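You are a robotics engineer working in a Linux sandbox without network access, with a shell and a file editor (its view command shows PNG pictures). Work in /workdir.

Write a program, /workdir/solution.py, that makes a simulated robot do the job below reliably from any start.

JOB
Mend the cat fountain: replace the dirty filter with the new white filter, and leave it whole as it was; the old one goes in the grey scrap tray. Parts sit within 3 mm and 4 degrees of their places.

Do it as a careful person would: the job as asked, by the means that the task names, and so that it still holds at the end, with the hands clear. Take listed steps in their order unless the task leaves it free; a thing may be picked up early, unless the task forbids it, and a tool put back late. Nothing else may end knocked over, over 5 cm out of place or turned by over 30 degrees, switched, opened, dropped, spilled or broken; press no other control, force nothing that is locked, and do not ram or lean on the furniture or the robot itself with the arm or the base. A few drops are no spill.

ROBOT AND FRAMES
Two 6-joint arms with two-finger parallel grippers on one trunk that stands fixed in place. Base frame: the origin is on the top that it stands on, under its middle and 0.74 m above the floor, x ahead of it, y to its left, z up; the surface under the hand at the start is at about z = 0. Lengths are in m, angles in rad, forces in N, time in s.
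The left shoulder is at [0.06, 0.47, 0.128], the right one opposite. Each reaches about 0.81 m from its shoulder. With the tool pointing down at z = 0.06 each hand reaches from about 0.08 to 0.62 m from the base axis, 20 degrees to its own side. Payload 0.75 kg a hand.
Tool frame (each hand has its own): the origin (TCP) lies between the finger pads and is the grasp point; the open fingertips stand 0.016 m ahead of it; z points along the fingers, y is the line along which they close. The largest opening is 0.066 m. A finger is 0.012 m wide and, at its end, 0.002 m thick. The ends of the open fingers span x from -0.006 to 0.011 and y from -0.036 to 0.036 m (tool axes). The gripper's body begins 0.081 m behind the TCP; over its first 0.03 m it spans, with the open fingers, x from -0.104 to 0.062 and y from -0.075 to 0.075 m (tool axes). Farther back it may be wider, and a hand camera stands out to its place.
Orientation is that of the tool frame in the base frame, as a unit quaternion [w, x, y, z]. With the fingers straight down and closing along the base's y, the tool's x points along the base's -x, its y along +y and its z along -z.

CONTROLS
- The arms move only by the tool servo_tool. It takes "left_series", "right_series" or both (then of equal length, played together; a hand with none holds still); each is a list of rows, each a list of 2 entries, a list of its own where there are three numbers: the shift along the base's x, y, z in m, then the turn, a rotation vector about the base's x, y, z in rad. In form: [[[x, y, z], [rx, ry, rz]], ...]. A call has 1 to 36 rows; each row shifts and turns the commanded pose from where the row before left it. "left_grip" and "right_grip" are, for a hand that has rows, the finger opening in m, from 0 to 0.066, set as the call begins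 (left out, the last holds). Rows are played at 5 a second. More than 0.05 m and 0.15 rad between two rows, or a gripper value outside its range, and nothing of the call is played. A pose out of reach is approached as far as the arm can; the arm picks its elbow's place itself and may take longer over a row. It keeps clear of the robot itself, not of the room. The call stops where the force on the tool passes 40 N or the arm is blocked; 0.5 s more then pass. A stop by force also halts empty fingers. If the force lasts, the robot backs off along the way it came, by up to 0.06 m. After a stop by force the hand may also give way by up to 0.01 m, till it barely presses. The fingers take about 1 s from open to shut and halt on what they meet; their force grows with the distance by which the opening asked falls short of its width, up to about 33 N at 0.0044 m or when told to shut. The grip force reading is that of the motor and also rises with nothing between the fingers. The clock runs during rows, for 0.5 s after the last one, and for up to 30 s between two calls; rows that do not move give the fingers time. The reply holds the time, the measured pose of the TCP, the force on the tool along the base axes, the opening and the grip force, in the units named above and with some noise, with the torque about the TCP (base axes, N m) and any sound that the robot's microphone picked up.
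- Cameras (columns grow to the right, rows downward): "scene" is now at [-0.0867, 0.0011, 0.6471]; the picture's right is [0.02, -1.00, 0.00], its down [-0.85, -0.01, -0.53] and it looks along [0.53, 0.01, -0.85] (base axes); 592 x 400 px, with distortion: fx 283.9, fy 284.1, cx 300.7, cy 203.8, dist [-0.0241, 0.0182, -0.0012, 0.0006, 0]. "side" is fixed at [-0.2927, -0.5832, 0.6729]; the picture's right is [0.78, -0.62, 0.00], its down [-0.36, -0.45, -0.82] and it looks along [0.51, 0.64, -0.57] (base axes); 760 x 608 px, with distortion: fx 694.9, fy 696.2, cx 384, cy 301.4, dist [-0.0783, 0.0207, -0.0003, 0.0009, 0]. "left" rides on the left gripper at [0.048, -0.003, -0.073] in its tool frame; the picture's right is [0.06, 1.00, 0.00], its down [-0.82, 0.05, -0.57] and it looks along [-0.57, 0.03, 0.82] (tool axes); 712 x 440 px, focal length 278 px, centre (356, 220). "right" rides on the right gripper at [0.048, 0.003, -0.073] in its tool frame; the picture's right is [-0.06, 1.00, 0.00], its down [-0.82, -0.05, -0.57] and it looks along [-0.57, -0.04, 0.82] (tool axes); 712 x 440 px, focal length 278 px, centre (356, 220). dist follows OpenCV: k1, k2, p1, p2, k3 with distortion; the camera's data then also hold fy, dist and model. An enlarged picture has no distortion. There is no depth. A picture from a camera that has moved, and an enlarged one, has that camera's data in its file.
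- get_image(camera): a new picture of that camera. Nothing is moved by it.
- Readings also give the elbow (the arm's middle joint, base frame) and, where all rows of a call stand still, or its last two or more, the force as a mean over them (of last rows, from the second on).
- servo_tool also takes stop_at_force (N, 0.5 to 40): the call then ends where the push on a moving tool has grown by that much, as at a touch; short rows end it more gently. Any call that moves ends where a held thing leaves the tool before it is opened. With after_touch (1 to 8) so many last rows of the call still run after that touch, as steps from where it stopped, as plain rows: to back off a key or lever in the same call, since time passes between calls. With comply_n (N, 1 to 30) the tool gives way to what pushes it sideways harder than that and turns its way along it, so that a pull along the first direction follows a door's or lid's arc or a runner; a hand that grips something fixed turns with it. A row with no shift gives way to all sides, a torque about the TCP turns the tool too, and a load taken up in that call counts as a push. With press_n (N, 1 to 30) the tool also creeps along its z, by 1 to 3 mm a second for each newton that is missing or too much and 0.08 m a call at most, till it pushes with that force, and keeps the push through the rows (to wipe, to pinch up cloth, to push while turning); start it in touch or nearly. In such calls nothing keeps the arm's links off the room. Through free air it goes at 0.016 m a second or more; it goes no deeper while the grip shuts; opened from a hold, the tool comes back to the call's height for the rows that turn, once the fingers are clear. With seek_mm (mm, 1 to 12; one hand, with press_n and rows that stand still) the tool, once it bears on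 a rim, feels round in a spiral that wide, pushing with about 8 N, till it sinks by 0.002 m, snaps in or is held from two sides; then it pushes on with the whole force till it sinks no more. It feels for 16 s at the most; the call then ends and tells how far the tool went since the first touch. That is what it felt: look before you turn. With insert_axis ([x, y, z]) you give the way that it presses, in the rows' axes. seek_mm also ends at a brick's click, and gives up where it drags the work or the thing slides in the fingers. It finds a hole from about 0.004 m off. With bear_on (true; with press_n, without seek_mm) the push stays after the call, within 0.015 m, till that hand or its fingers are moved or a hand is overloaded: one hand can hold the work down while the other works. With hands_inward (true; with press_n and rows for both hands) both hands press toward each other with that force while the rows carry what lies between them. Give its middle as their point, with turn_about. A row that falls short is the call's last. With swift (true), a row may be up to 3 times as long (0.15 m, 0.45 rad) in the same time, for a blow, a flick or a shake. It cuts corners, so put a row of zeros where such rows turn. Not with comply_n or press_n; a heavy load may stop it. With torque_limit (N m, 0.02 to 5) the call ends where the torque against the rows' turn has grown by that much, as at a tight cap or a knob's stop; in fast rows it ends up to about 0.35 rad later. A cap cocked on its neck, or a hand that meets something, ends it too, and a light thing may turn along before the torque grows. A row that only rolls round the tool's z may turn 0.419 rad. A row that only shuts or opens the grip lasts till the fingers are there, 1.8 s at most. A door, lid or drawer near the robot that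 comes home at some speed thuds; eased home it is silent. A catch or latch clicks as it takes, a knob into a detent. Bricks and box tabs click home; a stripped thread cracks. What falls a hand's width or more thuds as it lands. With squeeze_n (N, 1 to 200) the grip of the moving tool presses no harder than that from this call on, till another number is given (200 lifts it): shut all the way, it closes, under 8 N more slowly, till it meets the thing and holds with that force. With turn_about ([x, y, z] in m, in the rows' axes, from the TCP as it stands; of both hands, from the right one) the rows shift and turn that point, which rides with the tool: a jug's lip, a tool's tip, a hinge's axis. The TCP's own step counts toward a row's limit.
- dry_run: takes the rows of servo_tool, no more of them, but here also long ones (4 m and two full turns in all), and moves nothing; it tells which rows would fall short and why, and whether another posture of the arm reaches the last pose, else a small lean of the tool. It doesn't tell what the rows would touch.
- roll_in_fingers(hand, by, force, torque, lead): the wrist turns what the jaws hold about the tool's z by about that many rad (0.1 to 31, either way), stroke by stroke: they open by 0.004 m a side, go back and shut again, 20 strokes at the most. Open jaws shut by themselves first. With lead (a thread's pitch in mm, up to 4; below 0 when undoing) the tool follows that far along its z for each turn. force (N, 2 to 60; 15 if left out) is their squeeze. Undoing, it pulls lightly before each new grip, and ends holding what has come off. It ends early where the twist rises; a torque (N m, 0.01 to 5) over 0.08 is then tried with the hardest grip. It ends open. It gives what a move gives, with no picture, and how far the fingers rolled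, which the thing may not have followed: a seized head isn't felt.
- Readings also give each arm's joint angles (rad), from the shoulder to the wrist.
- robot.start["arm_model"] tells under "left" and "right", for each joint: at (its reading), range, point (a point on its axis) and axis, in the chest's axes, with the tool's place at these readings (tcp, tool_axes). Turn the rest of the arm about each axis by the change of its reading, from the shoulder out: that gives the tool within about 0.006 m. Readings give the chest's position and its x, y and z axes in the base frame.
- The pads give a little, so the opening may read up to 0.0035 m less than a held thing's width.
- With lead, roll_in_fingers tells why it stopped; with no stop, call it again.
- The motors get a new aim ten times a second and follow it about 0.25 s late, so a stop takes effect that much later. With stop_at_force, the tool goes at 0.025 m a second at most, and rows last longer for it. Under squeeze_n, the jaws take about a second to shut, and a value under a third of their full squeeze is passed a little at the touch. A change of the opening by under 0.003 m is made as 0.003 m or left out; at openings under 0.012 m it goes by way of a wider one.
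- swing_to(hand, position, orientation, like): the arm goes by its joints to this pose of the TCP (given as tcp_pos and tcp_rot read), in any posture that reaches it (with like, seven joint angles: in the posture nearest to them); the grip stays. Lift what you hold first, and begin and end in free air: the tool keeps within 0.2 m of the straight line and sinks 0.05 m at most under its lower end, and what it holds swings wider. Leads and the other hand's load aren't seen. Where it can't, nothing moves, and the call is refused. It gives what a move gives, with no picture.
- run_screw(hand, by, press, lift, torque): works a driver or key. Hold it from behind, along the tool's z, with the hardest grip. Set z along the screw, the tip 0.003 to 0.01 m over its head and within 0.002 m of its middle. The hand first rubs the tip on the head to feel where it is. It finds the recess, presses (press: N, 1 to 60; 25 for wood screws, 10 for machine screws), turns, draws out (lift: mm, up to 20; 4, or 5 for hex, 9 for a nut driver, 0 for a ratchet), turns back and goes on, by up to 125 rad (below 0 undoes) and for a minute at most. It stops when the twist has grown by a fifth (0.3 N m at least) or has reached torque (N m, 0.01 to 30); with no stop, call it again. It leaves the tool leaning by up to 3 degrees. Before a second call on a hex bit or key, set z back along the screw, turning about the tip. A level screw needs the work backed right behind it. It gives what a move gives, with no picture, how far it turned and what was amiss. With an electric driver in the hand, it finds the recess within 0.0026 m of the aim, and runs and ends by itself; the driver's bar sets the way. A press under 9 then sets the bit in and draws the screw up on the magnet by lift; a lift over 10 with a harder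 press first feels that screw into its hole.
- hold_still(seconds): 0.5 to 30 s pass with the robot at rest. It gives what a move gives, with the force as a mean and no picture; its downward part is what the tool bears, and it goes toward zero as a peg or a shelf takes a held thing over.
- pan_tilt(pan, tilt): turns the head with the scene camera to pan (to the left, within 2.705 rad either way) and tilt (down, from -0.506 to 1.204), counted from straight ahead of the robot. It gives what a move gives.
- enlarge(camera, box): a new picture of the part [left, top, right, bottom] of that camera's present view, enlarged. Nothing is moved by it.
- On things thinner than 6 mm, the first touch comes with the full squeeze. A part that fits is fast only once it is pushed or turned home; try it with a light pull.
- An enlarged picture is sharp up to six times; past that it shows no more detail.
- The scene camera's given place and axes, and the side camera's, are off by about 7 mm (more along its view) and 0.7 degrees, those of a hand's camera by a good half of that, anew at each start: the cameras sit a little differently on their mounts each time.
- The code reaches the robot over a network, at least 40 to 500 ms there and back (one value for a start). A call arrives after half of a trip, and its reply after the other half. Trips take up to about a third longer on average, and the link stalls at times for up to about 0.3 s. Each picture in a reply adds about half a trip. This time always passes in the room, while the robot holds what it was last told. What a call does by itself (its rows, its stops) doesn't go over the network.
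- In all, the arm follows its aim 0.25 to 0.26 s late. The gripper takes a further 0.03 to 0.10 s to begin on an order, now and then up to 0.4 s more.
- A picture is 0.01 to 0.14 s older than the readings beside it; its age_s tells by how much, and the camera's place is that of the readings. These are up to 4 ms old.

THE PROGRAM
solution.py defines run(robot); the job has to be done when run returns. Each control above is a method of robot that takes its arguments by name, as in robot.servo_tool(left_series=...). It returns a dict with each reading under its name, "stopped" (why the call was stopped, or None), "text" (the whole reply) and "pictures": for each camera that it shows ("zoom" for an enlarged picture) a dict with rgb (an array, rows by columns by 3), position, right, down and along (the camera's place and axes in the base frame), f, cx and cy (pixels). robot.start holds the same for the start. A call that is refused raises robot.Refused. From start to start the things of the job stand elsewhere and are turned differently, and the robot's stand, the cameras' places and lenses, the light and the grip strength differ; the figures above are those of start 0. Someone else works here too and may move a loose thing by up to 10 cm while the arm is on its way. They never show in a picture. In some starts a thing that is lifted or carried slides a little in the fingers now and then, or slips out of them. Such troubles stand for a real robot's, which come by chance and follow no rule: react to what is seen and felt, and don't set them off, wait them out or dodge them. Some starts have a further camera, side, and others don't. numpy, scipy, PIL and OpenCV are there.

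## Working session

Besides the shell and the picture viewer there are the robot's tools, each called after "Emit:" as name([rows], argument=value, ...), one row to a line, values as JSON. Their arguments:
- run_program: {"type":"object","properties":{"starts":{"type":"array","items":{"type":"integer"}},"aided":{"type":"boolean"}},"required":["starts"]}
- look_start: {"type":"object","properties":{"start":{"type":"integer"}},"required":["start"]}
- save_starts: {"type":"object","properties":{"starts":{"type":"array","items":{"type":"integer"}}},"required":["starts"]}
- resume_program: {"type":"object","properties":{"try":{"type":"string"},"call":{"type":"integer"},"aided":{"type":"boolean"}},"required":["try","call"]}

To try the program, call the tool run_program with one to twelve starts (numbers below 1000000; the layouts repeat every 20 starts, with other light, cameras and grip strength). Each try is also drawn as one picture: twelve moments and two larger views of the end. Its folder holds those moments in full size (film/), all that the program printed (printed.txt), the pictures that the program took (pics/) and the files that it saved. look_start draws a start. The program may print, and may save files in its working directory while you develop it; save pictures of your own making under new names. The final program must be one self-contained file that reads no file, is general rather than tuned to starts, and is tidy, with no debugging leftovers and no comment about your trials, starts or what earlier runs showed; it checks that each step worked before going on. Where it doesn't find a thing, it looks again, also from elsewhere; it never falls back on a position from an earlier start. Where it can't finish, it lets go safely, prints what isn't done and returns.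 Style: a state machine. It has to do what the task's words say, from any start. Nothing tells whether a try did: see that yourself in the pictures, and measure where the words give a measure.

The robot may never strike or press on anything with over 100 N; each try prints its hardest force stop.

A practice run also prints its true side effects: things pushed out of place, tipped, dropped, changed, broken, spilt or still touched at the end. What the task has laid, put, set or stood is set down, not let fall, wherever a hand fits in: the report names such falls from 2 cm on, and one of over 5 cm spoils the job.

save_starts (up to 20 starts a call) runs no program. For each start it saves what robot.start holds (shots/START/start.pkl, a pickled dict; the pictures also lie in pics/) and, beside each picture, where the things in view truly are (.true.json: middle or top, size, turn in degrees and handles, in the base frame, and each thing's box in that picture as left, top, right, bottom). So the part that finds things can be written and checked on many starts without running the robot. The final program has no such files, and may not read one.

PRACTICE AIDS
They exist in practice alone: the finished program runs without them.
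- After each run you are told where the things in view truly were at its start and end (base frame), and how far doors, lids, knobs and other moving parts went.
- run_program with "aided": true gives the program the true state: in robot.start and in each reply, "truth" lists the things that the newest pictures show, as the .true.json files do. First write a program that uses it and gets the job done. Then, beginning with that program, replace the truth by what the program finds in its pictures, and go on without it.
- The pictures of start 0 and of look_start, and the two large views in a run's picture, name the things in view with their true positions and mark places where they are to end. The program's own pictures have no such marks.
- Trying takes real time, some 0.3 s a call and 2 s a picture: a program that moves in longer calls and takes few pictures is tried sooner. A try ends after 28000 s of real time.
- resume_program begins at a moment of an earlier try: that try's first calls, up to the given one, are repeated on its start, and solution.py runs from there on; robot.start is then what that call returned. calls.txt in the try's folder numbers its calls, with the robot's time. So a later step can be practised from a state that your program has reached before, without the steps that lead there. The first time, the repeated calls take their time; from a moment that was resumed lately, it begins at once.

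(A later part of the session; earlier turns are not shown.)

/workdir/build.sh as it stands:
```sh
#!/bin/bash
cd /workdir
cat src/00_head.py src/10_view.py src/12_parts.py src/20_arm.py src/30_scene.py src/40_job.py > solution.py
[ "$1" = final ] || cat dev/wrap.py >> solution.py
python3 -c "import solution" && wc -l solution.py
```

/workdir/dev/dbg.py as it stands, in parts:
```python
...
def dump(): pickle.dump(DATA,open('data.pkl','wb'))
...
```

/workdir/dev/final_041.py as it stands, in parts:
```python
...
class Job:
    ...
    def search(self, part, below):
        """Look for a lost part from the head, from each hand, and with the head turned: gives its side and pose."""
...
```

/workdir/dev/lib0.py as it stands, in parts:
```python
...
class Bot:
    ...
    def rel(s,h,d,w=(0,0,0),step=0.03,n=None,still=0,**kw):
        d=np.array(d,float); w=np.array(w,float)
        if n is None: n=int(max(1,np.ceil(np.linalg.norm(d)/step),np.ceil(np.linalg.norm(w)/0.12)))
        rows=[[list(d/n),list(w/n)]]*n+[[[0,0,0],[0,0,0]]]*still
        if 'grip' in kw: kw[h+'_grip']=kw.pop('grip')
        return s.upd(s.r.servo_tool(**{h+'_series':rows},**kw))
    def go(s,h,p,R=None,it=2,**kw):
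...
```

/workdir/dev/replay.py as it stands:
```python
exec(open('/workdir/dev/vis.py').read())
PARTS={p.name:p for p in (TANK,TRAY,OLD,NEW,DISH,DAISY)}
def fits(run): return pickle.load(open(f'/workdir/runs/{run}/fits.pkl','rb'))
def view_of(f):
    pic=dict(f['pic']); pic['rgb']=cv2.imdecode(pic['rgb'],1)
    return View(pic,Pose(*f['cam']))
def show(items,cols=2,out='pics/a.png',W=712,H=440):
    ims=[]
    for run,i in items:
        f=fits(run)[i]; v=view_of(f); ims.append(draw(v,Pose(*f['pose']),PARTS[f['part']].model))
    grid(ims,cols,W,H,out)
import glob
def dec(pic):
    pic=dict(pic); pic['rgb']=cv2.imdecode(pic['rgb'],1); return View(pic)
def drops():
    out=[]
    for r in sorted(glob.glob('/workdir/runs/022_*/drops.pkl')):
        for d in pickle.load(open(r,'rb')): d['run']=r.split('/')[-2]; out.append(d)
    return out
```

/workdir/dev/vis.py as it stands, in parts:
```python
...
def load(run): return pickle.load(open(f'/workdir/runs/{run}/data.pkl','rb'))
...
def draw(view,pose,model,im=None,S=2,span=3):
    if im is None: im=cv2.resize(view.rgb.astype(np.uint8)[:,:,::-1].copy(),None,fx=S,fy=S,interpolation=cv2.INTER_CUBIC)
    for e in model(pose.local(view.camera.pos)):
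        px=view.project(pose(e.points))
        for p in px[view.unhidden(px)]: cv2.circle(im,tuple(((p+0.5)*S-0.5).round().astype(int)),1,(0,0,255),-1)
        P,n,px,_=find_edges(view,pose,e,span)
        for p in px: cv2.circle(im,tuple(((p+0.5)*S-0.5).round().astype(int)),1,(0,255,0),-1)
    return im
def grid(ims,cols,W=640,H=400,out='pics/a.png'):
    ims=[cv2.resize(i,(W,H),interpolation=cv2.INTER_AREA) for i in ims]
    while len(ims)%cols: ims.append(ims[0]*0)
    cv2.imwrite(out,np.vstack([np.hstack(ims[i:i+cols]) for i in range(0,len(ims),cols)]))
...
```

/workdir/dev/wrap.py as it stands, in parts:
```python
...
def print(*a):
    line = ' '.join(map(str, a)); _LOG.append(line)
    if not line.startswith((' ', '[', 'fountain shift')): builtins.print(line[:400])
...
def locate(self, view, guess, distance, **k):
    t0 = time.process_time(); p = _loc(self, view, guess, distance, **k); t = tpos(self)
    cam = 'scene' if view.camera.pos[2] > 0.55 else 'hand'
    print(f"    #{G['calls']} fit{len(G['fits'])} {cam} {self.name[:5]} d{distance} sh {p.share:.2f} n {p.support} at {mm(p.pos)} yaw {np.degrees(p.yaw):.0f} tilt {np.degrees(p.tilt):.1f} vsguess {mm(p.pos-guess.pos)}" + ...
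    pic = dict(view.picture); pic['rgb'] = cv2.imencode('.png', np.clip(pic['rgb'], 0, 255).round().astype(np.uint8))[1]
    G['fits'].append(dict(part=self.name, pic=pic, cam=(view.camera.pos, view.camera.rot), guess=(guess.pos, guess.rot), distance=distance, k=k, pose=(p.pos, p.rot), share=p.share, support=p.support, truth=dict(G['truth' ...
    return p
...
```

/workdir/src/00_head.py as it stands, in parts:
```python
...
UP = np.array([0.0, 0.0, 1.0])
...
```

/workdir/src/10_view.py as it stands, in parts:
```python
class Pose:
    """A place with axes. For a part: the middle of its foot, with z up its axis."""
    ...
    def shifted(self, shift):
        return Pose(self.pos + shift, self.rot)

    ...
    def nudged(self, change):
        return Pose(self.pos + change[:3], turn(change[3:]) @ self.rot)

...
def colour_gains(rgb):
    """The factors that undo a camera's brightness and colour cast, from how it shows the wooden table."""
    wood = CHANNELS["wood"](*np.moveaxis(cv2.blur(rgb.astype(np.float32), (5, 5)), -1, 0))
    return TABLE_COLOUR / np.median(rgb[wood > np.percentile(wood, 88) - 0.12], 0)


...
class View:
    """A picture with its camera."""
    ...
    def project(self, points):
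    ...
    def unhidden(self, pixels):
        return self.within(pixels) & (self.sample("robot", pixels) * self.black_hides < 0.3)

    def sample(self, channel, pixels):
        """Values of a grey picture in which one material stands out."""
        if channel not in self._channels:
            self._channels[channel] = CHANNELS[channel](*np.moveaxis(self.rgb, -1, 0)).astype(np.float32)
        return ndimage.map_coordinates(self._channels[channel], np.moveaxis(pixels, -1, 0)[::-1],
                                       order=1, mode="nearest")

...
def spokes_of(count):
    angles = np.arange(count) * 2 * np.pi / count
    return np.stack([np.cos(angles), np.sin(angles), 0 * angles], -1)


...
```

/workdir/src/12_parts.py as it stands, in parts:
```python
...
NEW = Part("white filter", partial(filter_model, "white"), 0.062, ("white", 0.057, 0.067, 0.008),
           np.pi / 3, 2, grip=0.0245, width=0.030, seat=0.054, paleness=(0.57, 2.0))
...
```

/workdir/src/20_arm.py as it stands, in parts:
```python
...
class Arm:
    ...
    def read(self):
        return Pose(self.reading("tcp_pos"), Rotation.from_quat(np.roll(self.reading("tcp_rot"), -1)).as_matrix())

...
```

```bash
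cd /workdir; grep -n "LEAFLET" -B14 -A3 runs/043_start312/log.txt | grep -v "step #" | cut -c1-220; echo ------; grep -n "not where\|not to be" -B12 -A22 runs/043_start309/log.txt | grep -v "step #" | cut -c1-230
```

```text
126-    #153 feel left reached None off (0.2 0.5 0.3) F [0.2, -0.7, 3.5] dirty (219.0 153.0 53.5) y-92 t0 | tank (219.0 153.0 0.5) y-92 t0
127-    #155 fit30 hand dirty d0.012 sh 0.81 n 91 at (214.8 150.8 56.4) yaw 154 tilt 0.3 vsguess (0.5 -0.2 1.3) err (-4.2 -2.2 2.9) 1.2s
128-[236s #155] LIFT dirty filter left lean 6 swerve 0 open 0.0266 dirty (219.0 153.0 53.5) y-92 t0
129-    #157 fit31 hand dirty d0.012 sh 0.91 n 108 at (214.7 150.7 155.9) yaw 154 tilt 0.4 vsguess (0.4 -0.1 0.1) err (-6.3 -2.3 3.4) 0.9s
130-[241s #157] PARK dirty filter left lean 6 swerve 0 open 0.0266 dirty (221.0 153.0 152.5) y-90 t0
131-    #160 fit32 hand dirty d0.012 sh 0.95 n 111 at (350.8 29.3 62.5) yaw 160 tilt 0.2 vsguess (-0.6 0.2 -0.1) err (-2.2 -0.7 4.0) 0.0s
132-    #162 sunk left off (-0.1 1.1 -1.7) ang [ 0.4 -0.  -0.1] dirty (352.0 32.0 36.5) y-85 t0 | tank (219.0 153.0 0.5) y-92 t0
139:    #169 LEAFLET [0.513, 0.138, 0.133] [0.514, 0.138, 0.133] -92.0
142:    #171 LEAFLET [0.514, 0.138, 0.133] [0.515, 0.138, 0.133] -92.0
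--
157-[284s #186] SIGHT dirty filter right lean 22 swerve 0 open 0.0659 dirty (353.0 28.0 0.5) y-85 t0
158-    #189 fit39 hand scrap d0.07 sh 1.00 n 84 at (295.5 -186.3 -0.1) yaw -2 tilt 2.8 vsguess (7.3 -16.2 -0.1) err (9.5 -7.3 -0.6) 0.2s
159-    #192 sunk right off (-0.2 -0.1 -0.7) ang [-0.2  0.1 -0. ] dirty (353.0 28.0 0.5) y-85 t0 | tank (219.0 153.0 0.5) y-92 t0
160-    #193 fit40 hand scrap d0.015 sh 0.99 n 68 at (286.2 -177.1 0.3) yaw -1 tilt 0.3 vsguess (-2.6 3.4 0.9) err (0.2 1.9 -0.2) 0.1s
161-[298s #193] TAKE dirty filter right lean 22 swerve 0 open 0.0659 dirty (353.0 28.0 0.5) y-85 t0
162-    #197 fit41 hand dirty d0.07 sh 0.93 n 220 at (353.3 30.8 1.4) yaw 154 tilt 0.2 vsguess (-2.1 -5.9 1.4) err (0.3 2.8 0.9) 0.1s
163-    #200 sunk right off (-0.5 0.9 0.9) ang [ 0.1 -0.1 -0.1] dirty (353.0 28.0 0.5) y-85 t0 | tank (219.0 153.0 0.5) y-92 t0
164-    #201 fit42 hand dirty d0.015 sh 0.99 n 169 at (351.5 31.8 1.6) yaw 154 tilt 0.1 vsguess (-2.0 1.2 0.2) err (-1.5 3.8 1.1) 0.1s
165-    #203 sunk right off (-0.2 -0.6 0.9) ang [ 0.3 -0.1  0. ] dirty (353.0 28.0 0.5) y-85 t0 | tank (219.0 153.0 0.5) y-92 t0
170-    #207 feel right reached None off (0.5 1.4 1.9) F [0.9, 1.2, 2.4] dirty (353.0 28.0 0.5) y-85 t0 | tank (219.0 153.0 0.5) y-92 t0
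171:    #208 LEAFLET [0.515, 0.138, 0.133] [0.516, 0.138, 0.133] -92.0
172-    #209 fit43 hand dirty d0.012 sh 0.90 n 132 at (352.1 31.5 1.5) yaw 155 tilt 0.1 vsguess (0.3 -1.8 -1.5) err (-2.9 4.5 1.0) 1.4s
173-[322s #209] LIFT dirty filter right lean 22 swerve 0 open 0.0284 dirty (355.0 27.0 0.5) y-84 t0
174-    #211 fit44 hand dirty d0.012 sh 0.90 n 90 at (352.9 32.0 151.1) yaw 155 tilt 0.5 vsguess (-0.0 -0.2 0.1) err (-0.1 2.0 1.6) 0.8s
------
254-    #312 fit69 scene daisy d0.03 sh 1.00 n 84 at (51.3 234.1 9.8) yaw 147 tilt 0.8 vsguess (-2.1 -3.6 9.8) err (2.3 13.1 9.8) 0.0s
255-    LABEL 179.4 true -91.0 yaws {0.081: np.float64(0.5), 0.117: np.float64(0.5), 0.054: np.float64(-30.4)}
256-[454s #312] CHOOSE white filter left lean 15 swerve -28 open 0.0659 white (227.0 179.0 53.5) y-90 t0
257-[454s #312] PLAN dish left lean 15 swerve -28 open 0.0659 dish (393.0 501.0 0.0) y-27 t0
258-[454s #312] SIGHT dish left lean 15 swerve -4 open 0.0659 dish (393.0 501.0 0.0) y-27 t0
259-    #314 fit70 hand tank d0.07 sh 0.97 n 207 at (233.0 184.5 -4.6) yaw 178 tilt 0.3 vsguess (-0.3 -10.4 -4.6) err (7.0 5.5 -5.1) 0.1s
260-    #317 sunk left off (-0.5 -1.0 0.0) ang [-0.  -0.  -0.2] dish (393.0 501.0 0.0) y-27 t0 | tank (226.0 179.0 0.5) y-91 t0
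261-    #318 fit71 hand tank d0.015 sh 0.94 n 135 at (233.4 184.3 -3.7) yaw 179 tilt 0.3 vsguess (-0.3 0.9 0.6) err (7.4 5.3 -4.2) 0.0s
262-[467s #318] TAKE dish left lean 15 swerve -4 open 0.0659 dish (393.0 501.0 0.0) y-27 t0
263-    #322 fit72 hand dish d0.07 sh 1.00 n 274 at (393.2 498.5 -3.1) yaw -117 tilt 0.3 vsguess (-14.0 -24.5 -3.1) err (0.2 -2.5 -3.1) 0.1s
264-    #325 sunk left off (0.8 -0.1 0.4) ang [-0.4  0.  -0.1] dish (460.0 561.0 0.0) y-28 t0 | tank (226.0 179.0 0.5) y-91 t0
265-    #326 fit73 hand dish d0.015 sh 0.07 n 14 at (397.7 503.9 5.0) yaw -122 tilt 1.8 vsguess (4.4 4.8 8.1) err (-62.3 -57.1 5.0) 0.7s
266:TAKE: the dish is not where it was
267-[481s #326] RECOVER dish left lean 15 swerve -4 open 0.0659 dish (460.0 561.0 0.0) y-28 t0
268-[481s #326] SURVEY dish left lean 15 swerve -4 open 0.0659 dish (460.0 561.0 0.0) y-28 t0
269-    #330 fit74 scene tank d0.03 sh 0.97 n 216 at (231.2 193.7 3.3) yaw 179 tilt 0.9 vsguess (-2.0 -1.1 3.3) err (5.2 14.7 2.8) 0.1s
270-    #331 fit75 scene scrap d0.03 sh 1.00 n 120 at (285.7 -166.9 2.9) yaw -0 tilt 0.7 vsguess (-1.8 0.8 2.9) err (-0.3 12.1 2.4) 0.1s
271-    #332 fit76 scene dirty d0.03 sh 0.88 n 208 at (289.0 -163.8 6.6) yaw 107 tilt 0.8 vsguess (-4.1 1.8 6.6) err (1.0 12.2 2.1) 0.9s
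272-    #333 fit77 scene dish d0.03 sh 0.07 n 21 at (450.1 558.7 0.0) yaw -114 tilt 0.3 vsguess (42.8 35.7 0.0) err (-9.9 -2.3 0.0) 0.5s
273-    #334 fit78 scene dish d0.03 sh 0.17 n 51 at (534.2 30.7 -21.7) yaw -4 tilt 1.3 vsguess (18.2 4.7 -21.7) err (74.2 -530.3 -21.7) 0.7s
274-    #335 fit79 scene dish d0.03 sh 0.17 n 53 at (509.2 86.9 -1.7) yaw -1 tilt 0.5 vsguess (5.2 0.9 -1.7) err (49.2 -474.1 -1.7) 0.7s
275-    #336 fit80 scene dish d0.03 sh 0.19 n 57 at (609.7 210.0 -15.2) yaw -5 tilt 0.2 vsguess (15.7 10.0 -15.2) err (149.7 -351.0 -15.2) 0.7s
276-    #339 fit81 scene dish d0.03 sh 0.18 n 56 at (536.5 30.0 -18.1) yaw -3 tilt 0.5 vsguess (14.5 4.0 -18.1) err (76.5 -531.0 -18.1) 0.6s
277-    #340 fit82 scene dish d0.03 sh 0.18 n 56 at (521.9 85.8 -10.4) yaw 4 tilt 0.2 vsguess (11.9 -0.2 -10.4) err (61.9 -475.2 -10.4) 0.6s
278-    #341 fit83 scene dish d0.03 sh 0.20 n 60 at (604.8 206.4 -6.9) yaw -4 tilt 1.1 vsguess (10.8 6.4 -6.9) err (144.8 -354.6 -6.9) 0.7s
279-    #342 fit84 scene dish d0.03 sh 0.19 n 59 at (248.1 202.1 54.0) yaw 4 tilt 2.5 vsguess (-39.9 -27.9 54.0) err (-211.9 -358.9 54.0) 0.7s
280-    #345 fit85 scene dish d0.03 sh 0.15 n 46 at (507.4 20.3 -13.2) yaw 7 tilt 1.6 vsguess (15.4 0.3 -13.2) err (47.4 -540.7 -13.2) 0.7s
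281-    #346 fit86 scene dish d0.03 sh 0.17 n 52 at (484.4 82.0 12.5) yaw -6 tilt 1.1 vsguess (-7.6 2.0 12.5) err (24.4 -479.0 12.5) 0.6s
282-    #347 fit87 scene dish d0.03 sh 0.19 n 59 at (593.3 198.3 -14.6) yaw 1 tilt 0.6 vsguess (17.3 10.3 -14.6) err (133.3 -362.7 -14.6) 0.6s
283-    #348 fit88 scene dish d0.03 sh 0.25 n 75 at (227.3 191.1 62.9) yaw -5 tilt 1.8 vsguess (-42.7 -26.9 62.9) err (-232.7 -369.9 62.9) 0.7s
284-    #351 fit89 scene dish d0.03 sh 0.17 n 51 at (547.0 34.2 -10.3) yaw 2 tilt 0.4 vsguess (13.0 2.2 -10.3) err (87.0 -526.8 -10.3) 0.5s
285-    #352 fit90 scene dish d0.03 sh 0.18 n 56 at (524.3 89.6 -2.0) yaw -3 tilt 0.8 vsguess (2.3 -2.4 -2.0) err (64.3 -471.4 -2.0) 0.4s
286-    #353 fit91 scene dish d0.03 sh 0.18 n 46 at (785.4 109.3 -5.1) yaw 6 tilt 1.3 vsguess (-6.6 -12.7 -5.1) err (325.4 -451.7 -5.1) 0.5s
287:SURVEY: the dish is not to be seen
288-[509s #355] RECOVER dish left lean 15 swerve -4 open 0.0659 dish (460.0 561.0 0.0) y-28 t0
289-[509s #355] SURVEY dish left lean 15 swerve -4 open 0.0659 dish (460.0 561.0 0.0) y-28 t0
290-[509s #356] TRACE dish left lean 15 swerve -4 open 0.0659 dish (460.0 561.0 0.0) y-28 t0
291-    #357 fit92 ASLANT dish mid (407.2 523.0 13.0) sh 0.89 n 270 at (465.1 573.7 13.0) axis [-0.0034 -0.0135  0.9999] tilt 0.8 dish (460.0 561.0 0.0) y-28 t0 1.0s
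292-    #357 SIGHTING scene dish sh 0.89 over False mid (470.1 578.6 22.4) tilt 1 true (460.0 561.0 17.0) t0
293-[509s #357] PLAN dish left lean 15 swerve -4 open 0.0659 dish (460.0 561.0 0.0) y-28 t0
294-[509s #357] SIGHT dish left lean 15 swerve 5 open 0.0659 dish (460.0 561.0 0.0) y-28 t0
295-    #359 fit93 hand tank d0.07 sh 0.95 n 208 at (233.8 184.8 -4.8) yaw 176 tilt 0.4 vsguess (0.6 -10.0 -4.8) err (7.8 5.8 -5.3) 0.1s
296-    #362 sunk left off (0.6 0.4 -0.1) ang [-0.   0.   0.1] dish (460.0 561.0 0.0) y-28 t0 | tank (226.0 179.0 0.5) y-91 t0
297-    #363 fit94 hand tank d0.015 sh 0.94 n 134 at (232.9 184.5 -3.4) yaw 177 tilt 0.3 vsguess (-0.5 1.2 1.1) err (6.9 5.5 -3.9) 0.1s
298-[520s #363] TAKE dish left lean 15 swerve 5 open 0.0659 dish (460.0 561.0 0.0) y-28 t0
299-    #367 fit95 hand dish d0.07 sh 0.99 n 275 at (459.9 559.7 -3.1) yaw 3 tilt 0.1 vsguess (-10.3 -19.1 -3.1) err (-0.1 -1.3 -3.1) 0.1s
300-    #370 sunk left off (-0.4 1.7 -0.1) ang [ 0.1  0.3 -0.4] dish (460.0 561.0 0.0) y-28 t0 | tank (226.0 179.0 0.5) y-91 t0
301-    #371 fit96 hand dish d0.015 sh 1.00 n 207 at (459.8 559.8 -2.3) yaw 3 tilt 0.0 vsguess (-0.3 0.1 0.7) err (-0.2 -1.2 -2.3) 0.0s
302-    #373 sunk left off (-0.3 1.1 -0.3) ang [ 0.   0.2 -0.4] dish (460.0 561.0 0.0) y-28 t0 | tank (226.0 179.0 0.5) y-91 t0
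307-    #377 feel left reached None off (0.2 -1.1 0.1) F [-1.4, -0.2, 2.0] dish (460.0 561.0 0.0) y-28 t0 | tank (226.0 179.0 0.5) y-91 t0
308-    #379 fit97 hand dish d0.012 sh 1.00 n 174 at (459.4 558.8 -2.3) yaw 3 tilt 0.0 vsguess (-0.5 0.1 0.0) err (-1.6 -2.2 -2.3) 0.0s
309-[545s #379] LIFT dish left lean 15 swerve 5 open 0.0331 dish (461.0 561.0 0.0) y-28 t0
```

View /workdir/runs/043_start309/film.png

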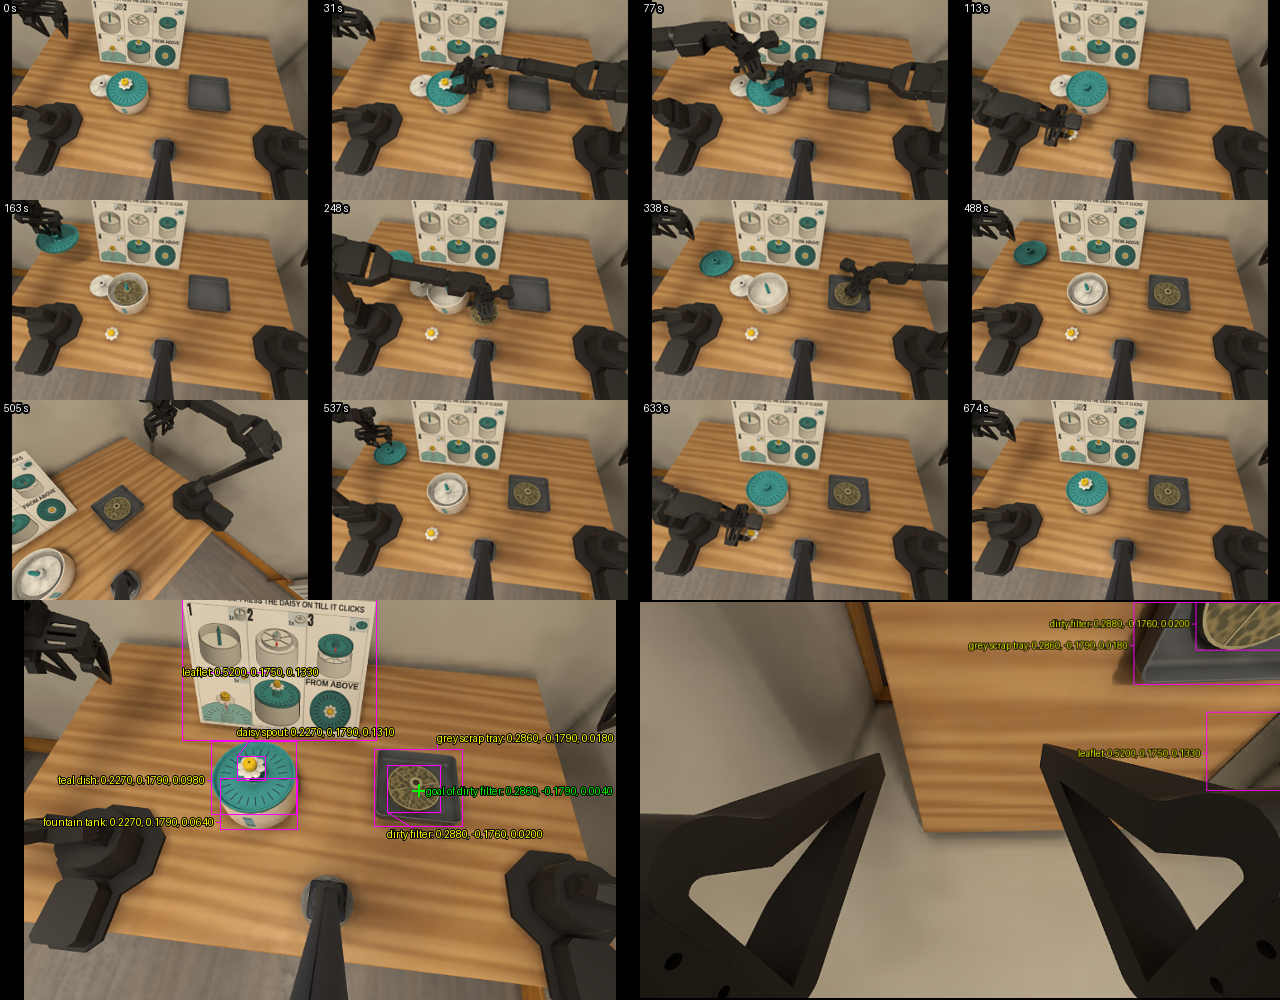

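```bash
cd /workdir; awk '$2>340 && $2<430' runs/042_start319/calls.txt | grep -v servo | tr '\n' ';'; echo; for f in runs/03[34]_*/log.txt runs/043*/log.txt; do grep -A1 "RELEASE white" $f | grep fit | sed 's/.* sh \([0-9.]*\) n \([0-9]*\).*tilt \([0-9.]*\) vsguess \(([^)]*)\).*/\1 \2 \3 \4/'; done | sort | head -8; cat dev/plan_test.py | head -60
```

```text
252 374.1 s get_image;257 381.1 s get_image;260 391.0 s get_image;261 391.1 s enlarge;264 401.4 s get_image;268 407.7 s get_image;279 422.1 s get_image;281 426.8 s get_image;
0.76 134 0.0 (0.5 0.1 0.1)
0.78 129 0.5 (0.9 -0.8 -0.0)
0.80 146 0.5 (-1.1 0.5 -0.3)
0.80 154 0.4 (-1.6 3.5 4.7)
0.81 130 0.2 (0.4 0.6 -0.3)
0.82 144 0.2 (1.0 0.5 -0.1)
0.83 152 0.2 (-0.6 -0.1 -0.5)
0.83 157 0.5 (0.0 0.2 0.6)
import pickle,json,sys,time
exec(open('/workdir/solution.py').read().split('# ---------------- dev')[0])
np.set_printoptions(precision=2,suppress=True,linewidth=200)
def setup(s):
    S=pickle.load(open(f'shots/{s}/start.pkl','rb')); R=type('R',(),{})(); R.start=S
    T={t['name']:t for t in json.load(open(f'shots/{s}/pics/000_scene.true.json'))['things'] if 'centre' in t}
    j=Job(R); j.yaws={p.seat:0.0 for p in (NEW,DISH,DAISY)}
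    for p,n in ((TANK,'fountain tank'),(NEW,'white filter'),(TRAY,'grey scrap tray')): j.places[p]=Pose(flat(np.array(T[n]['centre'])),turn(UP*np.radians(T[n]['yaw'])))
    j.scene.view=View(dict(S['pictures']['scene'],rgb=S['pictures']['scene']['rgb']*j.link.gains['scene']))
    return j
if __name__=='__main__' and sys.argv[1]=='plan':
  for s in range(20):
    j=setup(s); out=[]
    try:
        for k in range(9):
            if j.choose() is State.END: break
            st=j.plan(); out.append(f"{j.part.name[:5]}>{j.errand.name[0]} {j.hand.name[0]}{np.degrees(j.lean):.0f}"+(f" sw{np.degrees(j.swerve):.0f}" if j.swerve else '')+(f" {j.goal.pos[:2]}" if j.errand is State.PARK else ''))
            if j.part in j.stack: j.stack.remove(j.part)
            j.places.pop(j.part,None)
            if j.errand is State.PARK: j.places[j.part]=j.goal
            elif j.errand is State.SCRAP: j.places[j.part]=j.places[TRAY]
            else: j.stack.append(j.part); j.clicked=j.part is DAISY
    except Setback as e: out.append(str(e))
    print(s,j.places[TANK].pos[:2],' | '.join(out))
if __name__=='__main__' and sys.argv[1]=='offer':
  j=setup(5)
  def path(arm,P):
    q=arm.inverse(P[0],arm.joints); Q=[]; err=0
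    for a,b in zip(P,P[1:]):
        for t in np.linspace(0,1,25):
            p=Pose(a.pos+t*(b.pos-a.pos),turn(t*turn_vector(b.rot@a.rot.T))@a.rot); q=arm.inverse(p,q); Q.append(q); err=max(err,np.linalg.norm(arm.forward(q)[0].pos-p.pos))
    Q=np.array(Q); print('  ',arm.name,'min',Q.min(0),'max',Q.max(0),'end',Q[-1],'maxstep',np.abs(np.diff(Q,axis=0)).max(0),'err',round(err,4))
  rest=lambda arm:Pose(at_height(arm.shoulder+[0.25,0,0],0.25),tool_axes(0,0.26))
  for arm in j.arms:
    for part in (DAISY,NEW):
      for lean in np.radians([0,14,-7]):
        j.part,j.hand,j.lean=part.other_side,arm,lean
        grasp=j.grip_pose(Pose(ZERO),0,lean).inverse()
        heading, back = -arm.side * np.pi / 2, np.array([0.0, 0.07 * arm.side, 0.0])
        down = Pose(j.MEETING + back, tool_axes(heading, j.LEANS[0])); level = Pose(j.MEETING, tool_axes(heading, np.pi / 2 + lean))
        place=j.part.turned_over(level@grasp); j.swap_hands(); _,l,sw=j.awkward_grip(place,[j.hand]); g=j.parking([(j.hand,l)])[0]
        print(arm.name,part.name,round(np.degrees(lean)),'axis',place.axis,place.pos,'B lean',np.degrees(l).round(),'sw',np.degrees(sw).round(),'park',g.pos)
        path(arm,[rest(arm),down,level]); t=j.grip_pose(place,j.hand.heading_to(place.pos)+sw,l)
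        path(j.hand,[rest(j.hand),t.shifted(0.11*place.axis+0.045*UP),t,j.grip_pose(Pose(at_height(g.pos,0.158)),j.hand.heading_to(g.pos),l)])
```

```bash
cd /workdir; cat > solution.py <<'EOF'
import pickle
def run(robot):
    pickle.dump({k: v for k, v in robot.start.items()}, open("moment.pkl", "wb"))
    print(robot.start["text"][:600])
EOF
for f in runs/03[34]_*/log.txt; do grep -A1 "RELEASE white" $f | grep fit | grep "1.6 3.5 4.7" | sed "s|^|$f|"; done | cut -c1-200
```

```text
runs/034_start104/log.txt    #329 fit77 hand white d0.01 sh 0.80 n 154 at (237.7 7.9 47.8) yaw 22 tilt 0.4 vsguess (-1.6 3.5 4.7) err (7.7 11.9 -5.7) 0.6s
```

Emit:
resume_program(try="042_start319", call=257, aided=true)

```text
start 319: the program ran to its end; ended at 381 s after 0 calls; force stops 0; side effects: none; picture: runs/044_start319/film.png
truly, at the start (base frame, m): fountain tank middle [0.25, -0.08, 0.064], turned -81.0 degrees; white filter middle [0.142, 0.118, 0.016], turned -80.0 degrees; teal dish middle [0.25, -0.08, 0.098], turned -81.0 degrees; daisy spout middle [0.25, -0.08, 0.131], turned -81.0 degrees; scrap top [0.286, -0.392, 0.004], turned -90.0 degrees; grey scrap tray middle [0.286, -0.392, 0.018], turned -90.0 degrees; leaflet middle [0.54, -0.036, 0.133], turned -81.0 degrees
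truly, at the end (base frame, m): fountain tank middle [0.25, -0.08, 0.064], turned -81.0 degrees; white filter middle [0.25, -0.079, 0.069], turned -82.0 degrees; teal dish middle [0.073, -0.175, 0.017], turned -58.0 degrees; daisy spout middle [0.31, 0.121, 0.014], turned -64.0 degrees; dirty filter middle [0.285, -0.389, 0.02], turned -126.0 degrees; scrap top [0.286, -0.392, 0.004], turned -90.0 degrees; grey scrap tray middle [0.286, -0.392, 0.018], turned -90.0 degrees; leaflet middle [0.54, -0.036, 0.133], turned -81.0 degrees
taken
```

```bash
cd /workdir; ls runs/044_start319 runs/044_start319/pics 2>/dev/null; ./build.sh final; python3 - <<'EOF'
exec(open('/workdir/dev/replay.py').read())
S=pickle.load(open('runs/044_start319/moment.pkl','rb'))
print(S.keys()); print({k:v.keys() for k,v in S['pictures'].items()})
print([t for t in S.get('truth',[]) if 'white' in t['name']])
cv2.imwrite('pics/a.png',S['pictures']['left']['rgb'][...,::-1])
EOF
```

```text
runs/044_start319:
calls.txt
film
film.png
moment.pkl
pics
printed.txt
solution.py

runs/044_start319/pics:
298_left.json
298_left.png
1451 solution.py
dict_keys(['stopped', 'text', 'time_s', 'left_tcp_pos', 'left_tcp_rot', 'left_force', 'left_torque', 'left_opening', 'left_finger_force', 'left_joint angles', 'left_elbow', 'right_tcp_pos', 'right_tcp_rot', 'right_force', 'right_torque', 'right_opening', 'right_finger_force', 'right_joint angles', 'right_elbow', 'chest position', 'chest axes', 'head pan, tilt', 'taken', 'truth', 'pictures', 'arm_model'])
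{'left': dict_keys(['position', 'right', 'down', 'along', 'f', 'cx', 'cy', 'age_s', 'rgb'])}
[{'name': 'white filter', 'centre': [0.25, -0.079, 0.069], 'size': [0.124, 0.124, 0.031], 'yaw': -82.0, 'tilt': 0, 'foot_top_z': [0.054, 0.085]}]
```

View /workdir/pics/a.png

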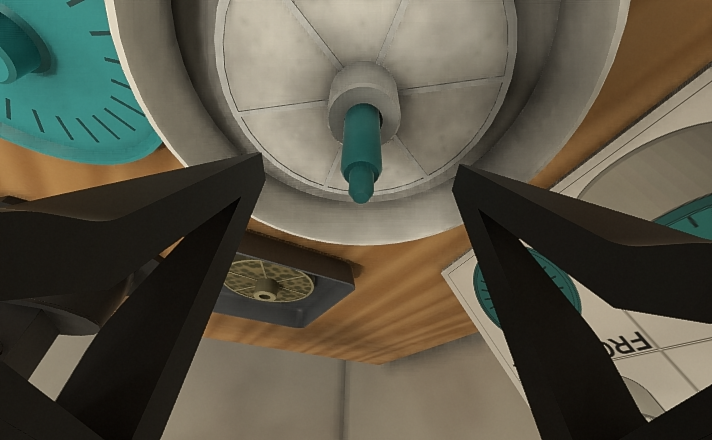

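```bash
cd /workdir; python3 - <<'EOF'
exec(open('/workdir/dev/replay.py').read())
import json
S=pickle.load(open('runs/044_start319/moment.pkl','rb'))
F=fits('043_start319')
import glob
p0=sorted(glob.glob('runs/043_start319/pics/*left.png'))[:3]; print(p0)
pic=S['pictures']['left']
g=colour_gains(cv2.imread(p0[0])[...,::-1]); print('gains',g, colour_gains(pic['rgb']))
v=View(dict(pic,rgb=pic['rgb']*g))
best=NEW.locate(v,Pose([0.25,-0.079,0.054]),0.03); print(best.pos,best.share,best.support,np.degrees(best.tilt))
face=v.project(best(spokes_of(32)*NEW.blob[1]+UP*NEW.blob[3])); face=face[v.unhidden(face)]; print(np.sort(v.sample('pale',face)).round(2))
rng=np.random.default_rng(0)
for k in range(12):
    d=rng.normal(0,0.001*(1+k//4*1.5),3); guess=best.shifted(d)
    f=NEW.locate(v,guess,0.01); print((d*1e3).round(1),((f.pos-best.pos)*1e3).round(1),round(f.share,2),f.support,round(np.degrees(f.tilt),1))
grid([draw(v,best,NEW.model)],1,712,440,'pics/a.png')
EOF
grep -A1 "ALIGN white" runs/03[34]_*/log.txt runs/043*/log.txt -h | grep fit | sed 's/.* sh \([0-9.]*\) n \([0-9]*\).*tilt \([0-9.]*\) vsguess \(([^)]*)\).*/\1 \2 \3 \4/' | sort | tr '\n' ';'
```

```text
['runs/043_start319/pics/000_left.png', 'runs/043_start319/pics/004_left.png', 'runs/043_start319/pics/044_left.png']
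gains [1.1439 1.17   1.2414] [1.6562 1.6957 1.8   ]
[ 0.2544 -0.0796  0.0553] 0.8379888268156425 150 3.168669753763973
[0.64 0.66 0.67 0.68 0.68 0.7  0.7  0.71 0.72 0.73 0.78 0.78 0.78 0.78 0.79 0.79 0.79 0.79 0.79 0.79 0.79 0.79]
[ 0.1 -0.1  0.6] [-0.  0.  0.] 0.84 151 3.2
[ 0.1 -0.5  0.4] [-0. -0. -0.] 0.84 150 3.2
[ 1.3  0.9 -0.7] [-0. -0. -0.] 0.84 150 3.2
[-1.3 -0.6  0. ] [-0. -0. -0.] 0.84 150 3.2
[-5.8 -0.5 -3.1] [-0. -0. -0.] 0.84 150 3.2
[-1.8 -1.4 -0.8] [-0. -0. -0.] 0.84 150 3.2
[ 1.   2.6 -0.3] [-0. -0. -0.] 0.84 150 3.2
[ 3.4 -1.7  0.9] [-0. -0. -0.] 0.84 150 3.2
[ 3.6  0.4 -3. ] [-0.  0.  0.] 0.84 151 3.2
[-3.7 -1.8  0.9] [-0. -0. -0.] 0.84 150 3.2
[-4.  -0.8 -0.6] [-0. -0. -0.] 0.84 150 3.2
[2.2 0.9 1.4] [-0. -0. -0.] 0.84 150 3.2
0.00 0 0.1 (-0.1 0.2 0.3);0.56 64 1.7 (-1.4 -2.4 -2.5);0.68 106 0.8 (2.2 -3.6 -5.3);0.69 103 1.1 (1.8 -4.2 -4.4);0.70 101 0.4 (1.4 -3.5 -6.0);0.71 76 0.1 (0.1 -0.5 -0.3);0.72 70 0.5 (0.0 -0.1 0.1);0.74 81 0.1 (-0.1 0.3 0.0);0.75 95 0.0 (-0.3 -0.1 -0.2);0.75 95 0.0 (-0.4 0.4 1.1);0.76 114 0.6 (0.6 0.2 -0.0);0.76 94 0.3 (-0.3 -0.2 -0.4);0.81 113 0.1 (-0.1 0.3 0.4);0.81 120 0.4 (0.1 0.3 0.5);0.81 126 0.3 (-0.2 -0.3 -0.2);0.82 123 0.1 (-0.1 0.4 -0.0);0.82 125 0.2 (-0.0 -0.2 0.1);
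```

```bash
cd /workdir; cmp solution.py dev/final_041.py && echo same; python3 - <<'EOF'
import glob,re,numpy as np,collections
seat={'white':54,'dish':81,'daisy':117,'tank':0}
D=collections.defaultdict(list)
for f in sorted(glob.glob('runs/0[2-4]*/log.txt')):
    state=None;goal=None
    for l in open(f):
        m=re.match(r'\[\d+s #\d+\] (\w+) ',l)
        if m: state=m.group(1); continue
        m=re.search(r'fit\d+ hand (\w+) d[\d.]+ sh ([\d.]+) n (\d+) at \(([^)]*)\) yaw \S+ tilt ([\d.]+)',l)
        if not m: continue
        p=np.array(m.group(4).split(),float); n=m.group(1)
        if state=='SIGHT' and n in seat: goal=p-[0,0,seat[n]]
        if state=='RELEASE' and goal is not None:
            d=p-goal-[0,0,seat[n]]; D[n].append((np.linalg.norm(d),np.hypot(*d[:2]),d[2],float(m.group(5)),float(m.group(2))))
for n,v in D.items():
    v=np.array(v); print(n,len(v))
    for i,k in enumerate(['dist','xy','z','tilt','share']): print('   ',k,np.percentile(v[:,i],[0,5,50,95,99,100]).round(2))
EOF
```

```text
same
white 66
    dist [0.24 0.32 0.86 1.92 2.16 2.52]
    xy [0.1  0.22 0.79 1.87 2.13 2.5 ]
    z [-0.9  -0.47  0.1   0.5   0.94  1.2 ]
    tilt [0.   0.   0.2  0.5  0.83 0.9 ]
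    share [0.76 0.78 0.84 0.87 0.88 0.89]
dish 66
    dist [0.32 0.37 0.75 1.75 2.1  2.17]
    xy [0.2  0.22 0.65 1.71 2.09 2.15]
    z [-1.   -0.6   0.    0.4   0.63  0.7 ]
    tilt [0.1 0.1 0.2 0.4 0.5 0.5]
    share [0.96 0.97 0.99 1.   1.   1.  ]
daisy 65
    dist [0.93 1.07 1.5  2.6  2.64 2.64]
    xy [0.1  0.25 0.82 1.72 1.86 1.92]
    z [0.7  0.72 1.2  1.98 2.3  2.3 ]
    tilt [0.1  0.1  0.3  0.68 0.74 0.8 ]
    share [0.9  0.95 0.99 1.   1.   1.  ]
```

```bash
cd /workdir; python3 - <<'EOF'
exec(open('/workdir/dev/replay.py').read())
S=pickle.load(open('runs/044_start319/moment.pkl','rb'))
pic=S['pictures']['left']
g=colour_gains(cv2.imread('runs/043_start319/pics/000_left.png')[...,::-1])
v=View(dict(pic,rgb=pic['rgb']*g))
best=NEW.locate(v,Pose([0.25,-0.079,0.054]),0.03)
rng=np.random.default_rng(1)
for k in range(16):
    d=rng.normal(0,0.006,3); guess=best.nudged(np.r_[d,rng.normal(0,0.03,2),rng.normal(0,0.2)])
    f=NEW.locate(v,guess,0.01); print((d*1e3).round(1),((f.pos-best.pos)*1e3).round(1),round(f.share,2),f.support,round(np.degrees(f.tilt),1))
EOF
awk '$2>325 && $2<385' runs/042_start319/calls.txt | tr '\n' ';' | sed 's/servo_tool/s/g'; echo; grep -n "FIT white" -A38 runs/043_start319/log.txt | cut -c1-170 | tail -22
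```

```text
[2.1 4.9 2. ] [-0. -0. -0.] 0.84 150 3.2
[-3.2  3.5  2.2] [-0. -0. -0.] 0.84 150 3.2
[-4.4 -1.  -2.9] [-0.  0.  0.] 0.84 151 3.2
[-4.7 -1.5  0. ] [ 0. -0. -0.] 0.84 150 3.2
[-16.3 -11.3  -1. ] [ 0.1 -2.4 -4. ] 0.66 118 1.0
[12.7 -6.7 -2.3] [-0. -0.  0.] 0.84 150 3.2
[-3.1 -9.9  1. ] [-0. -0. -0.] 0.84 151 3.2
[-0.4 -5.7 -0.6] [0. 0. 0.] 0.84 151 3.2
[3.6 5.3 1.9] [-0. -0. -0.] 0.84 150 3.2
[ 5.3 -6.4  5.5] [-0. -0. -0.] 0.84 151 3.2
[ 0.3  1.6 -5.9] [-0. -0. -0.] 0.84 150 3.2
[ 1.4  4.6 -9.9] [ 0. -0. -0.] 0.84 150 3.2
[-4.9  4.5  1.5] [-0. -0. -0.] 0.84 150 3.2
[-0.7 -2.7  4.7] [-0. -0.  0.] 0.85 152 3.2
[ 5.3  4.1 -3.8] [-0. -0. -0.] 0.84 150 3.2
[ 5.3  1.5 -0.6] [-0. -0. -0.] 0.84 150 3.2
217 325.5 s s;218 326.8 s s;219 326.9 s get_image;220 331.9 s s;221 332.0 s get_image;222 336.8 s s;223 336.8 s enlarge;224 337.3 s get_image;225 338.1 s enlarge;226 339.4 s s;227 339.5 s get_image;228 341.4 s s;229 342.6 s s;230 343.8 s s;231 345.0 s s;232 346.2 s s;233 347.7 s s;234 349.1 s s;235 350.5 s s;236 351.9 s s;237 353.1 s s;238 354.7 s s;239 356.1 s s;240 357.6 s s;241 359.1 s s;242 360.8 s s;243 362.1 s s;244 363.8 s s;245 365.2 s s;246 366.6 s s;247 368.0 s s;248 369.4 s s;249 370.8 s s;250 372.2 s s;251 374.0 s s;252 374.1 s get_image;253 376.8 s s;254 377.8 s s;255 380.0 s s;256 381.0 s s;257 381.1 s get_image;258 384.3 s s;
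189-        step #237 z 117.3 off (-1.2 0.9 -4.8) F [1.0, -4.2, 3.0] white (250.0 -79.0 81.5) y-85 t0
190-        step #238 z 111.3 off (-0.7 -0.1 1.3) F [-1.7, 4.3, 0.9] white (250.0 -80.0 80.5) y-85 t1
191-        step #239 z 105.3 off (-1.1 0.7 -3.3) F [1.0, -3.3, 2.2] white (250.0 -79.0 70.5) y-84 t1
192-        step #240 z 99.3 off (-1.0 -0.4 2.4) F [-0.2, 0.9, 1.7] white (250.0 -80.0 70.5) y-84 t1
193-        step #241 z 93.3 off (-1.8 0.4 -0.8) F [0.0, -3.2, 3.4] white (249.0 -79.0 60.5) y-85 t1
194-        step #242 z 90.3 off (-1.9 0.2 1.8) F [-0.4, 2.1, 1.6] white (249.0 -79.0 60.5) y-84 t1
195-        step #243 z 87.3 off (-1.6 -0.5 2.2) F [1.5, 1.0, 2.6] white (250.0 -80.0 58.5) y-84 t1
196-        step #244 z 84.3 off (-1.8 -0.1 1.7) F [-1.8, 3.9, 1.7] white (249.0 -80.0 54.5) y-84 t1
197-        step #245 z 81.3 off (-1.9 0.4 4.2) F [-1.1, 1.6, 2.0] white (249.0 -79.0 53.5) y-84 t0
198-        step #246 z 78.3 off (-1.4 -0.7 6.9) F [-2.8, 5.4, 11.2] white (250.0 -80.0 53.5) y-85 t0
199-    #246 feel left reached 0.9 off (-1.4 -0.7 0.9) F [-2.8, 5.4, 11.2] white (250.0 -80.0 53.5) y-85 t0 | tank (250.0 -80.0 0.5) y-81 t0
200-[373s #246] ALIGN white filter left lean 15 swerve 6 open 0.027 white (250.0 -80.0 53.5) y-85 t0
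201-    #248 fit53 hand white d0.012 sh 0.56 n 64 at (249.3 -88.1 50.2) yaw -28 tilt 1.7 vsguess (-1.4 -2.4 -2.5) err (-0.7 -8.1 -3.3) 0.8s
202-        step #249 z 85.1 off (-0.2 -0.1 0.6) F [1.6, 3.8, 3.7] white (249.0 -80.0 53.5) y-79 t0
203-[377s #249] RELEASE white filter left lean 15 swerve 6 open 0.027 white (249.0 -80.0 53.5) y-79 t0
204-    #254 fit54 hand white d0.01 sh 0.85 n 149 at (251.4 -85.9 53.1) yaw -20 tilt 0.7 vsguess (1.9 2.5 2.3) err (2.4 -5.9 -0.4) 0.7s
205-[383s #254] SURVEY white filter left lean 15 swerve 6 open 0.0659 white (249.0 -80.0 53.5) y-79 t0
206-    #258 fit55 scene tank d0.03 sh 0.99 n 219 at (262.9 -73.8 -4.8) yaw -171 tilt 0.8 vsguess (3.2 -0.7 -4.8) err (12.9 6.2 -5.3) 0.0s
207-    #259 fit56 scene scrap d0.03 sh 1.00 n 120 at (297.2 -385.0 -4.4) yaw 0 tilt 0.8 vsguess (2.8 -2.6 -4.4) err (11.2 7.0 -4.9) 0.1s
208-    #260 fit57 scene dirty d0.03 sh 0.92 n 217 at (299.0 -382.2 -0.5) yaw 114 tilt 0.8 vsguess (0.3 -0.2 -0.5) err (12.0 5.8 -5.0) 0.8s
209-    #261 fit58 scene dish d0.03 sh 0.91 n 277 at (84.4 -169.5 -4.2) yaw -148 tilt 0.8 vsguess (1.2 -1.1 -4.2) err (11.4 5.5 -4.2) 0.5s
210-    #262 fit59 scene daisy d0.03 sh 1.00 n 84 at (315.7 129.2 3.8) yaw -157 tilt 0.7 vsguess (-2.5 -0.8 3.8) err (8.7 6.2 3.8) 0.0s
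```

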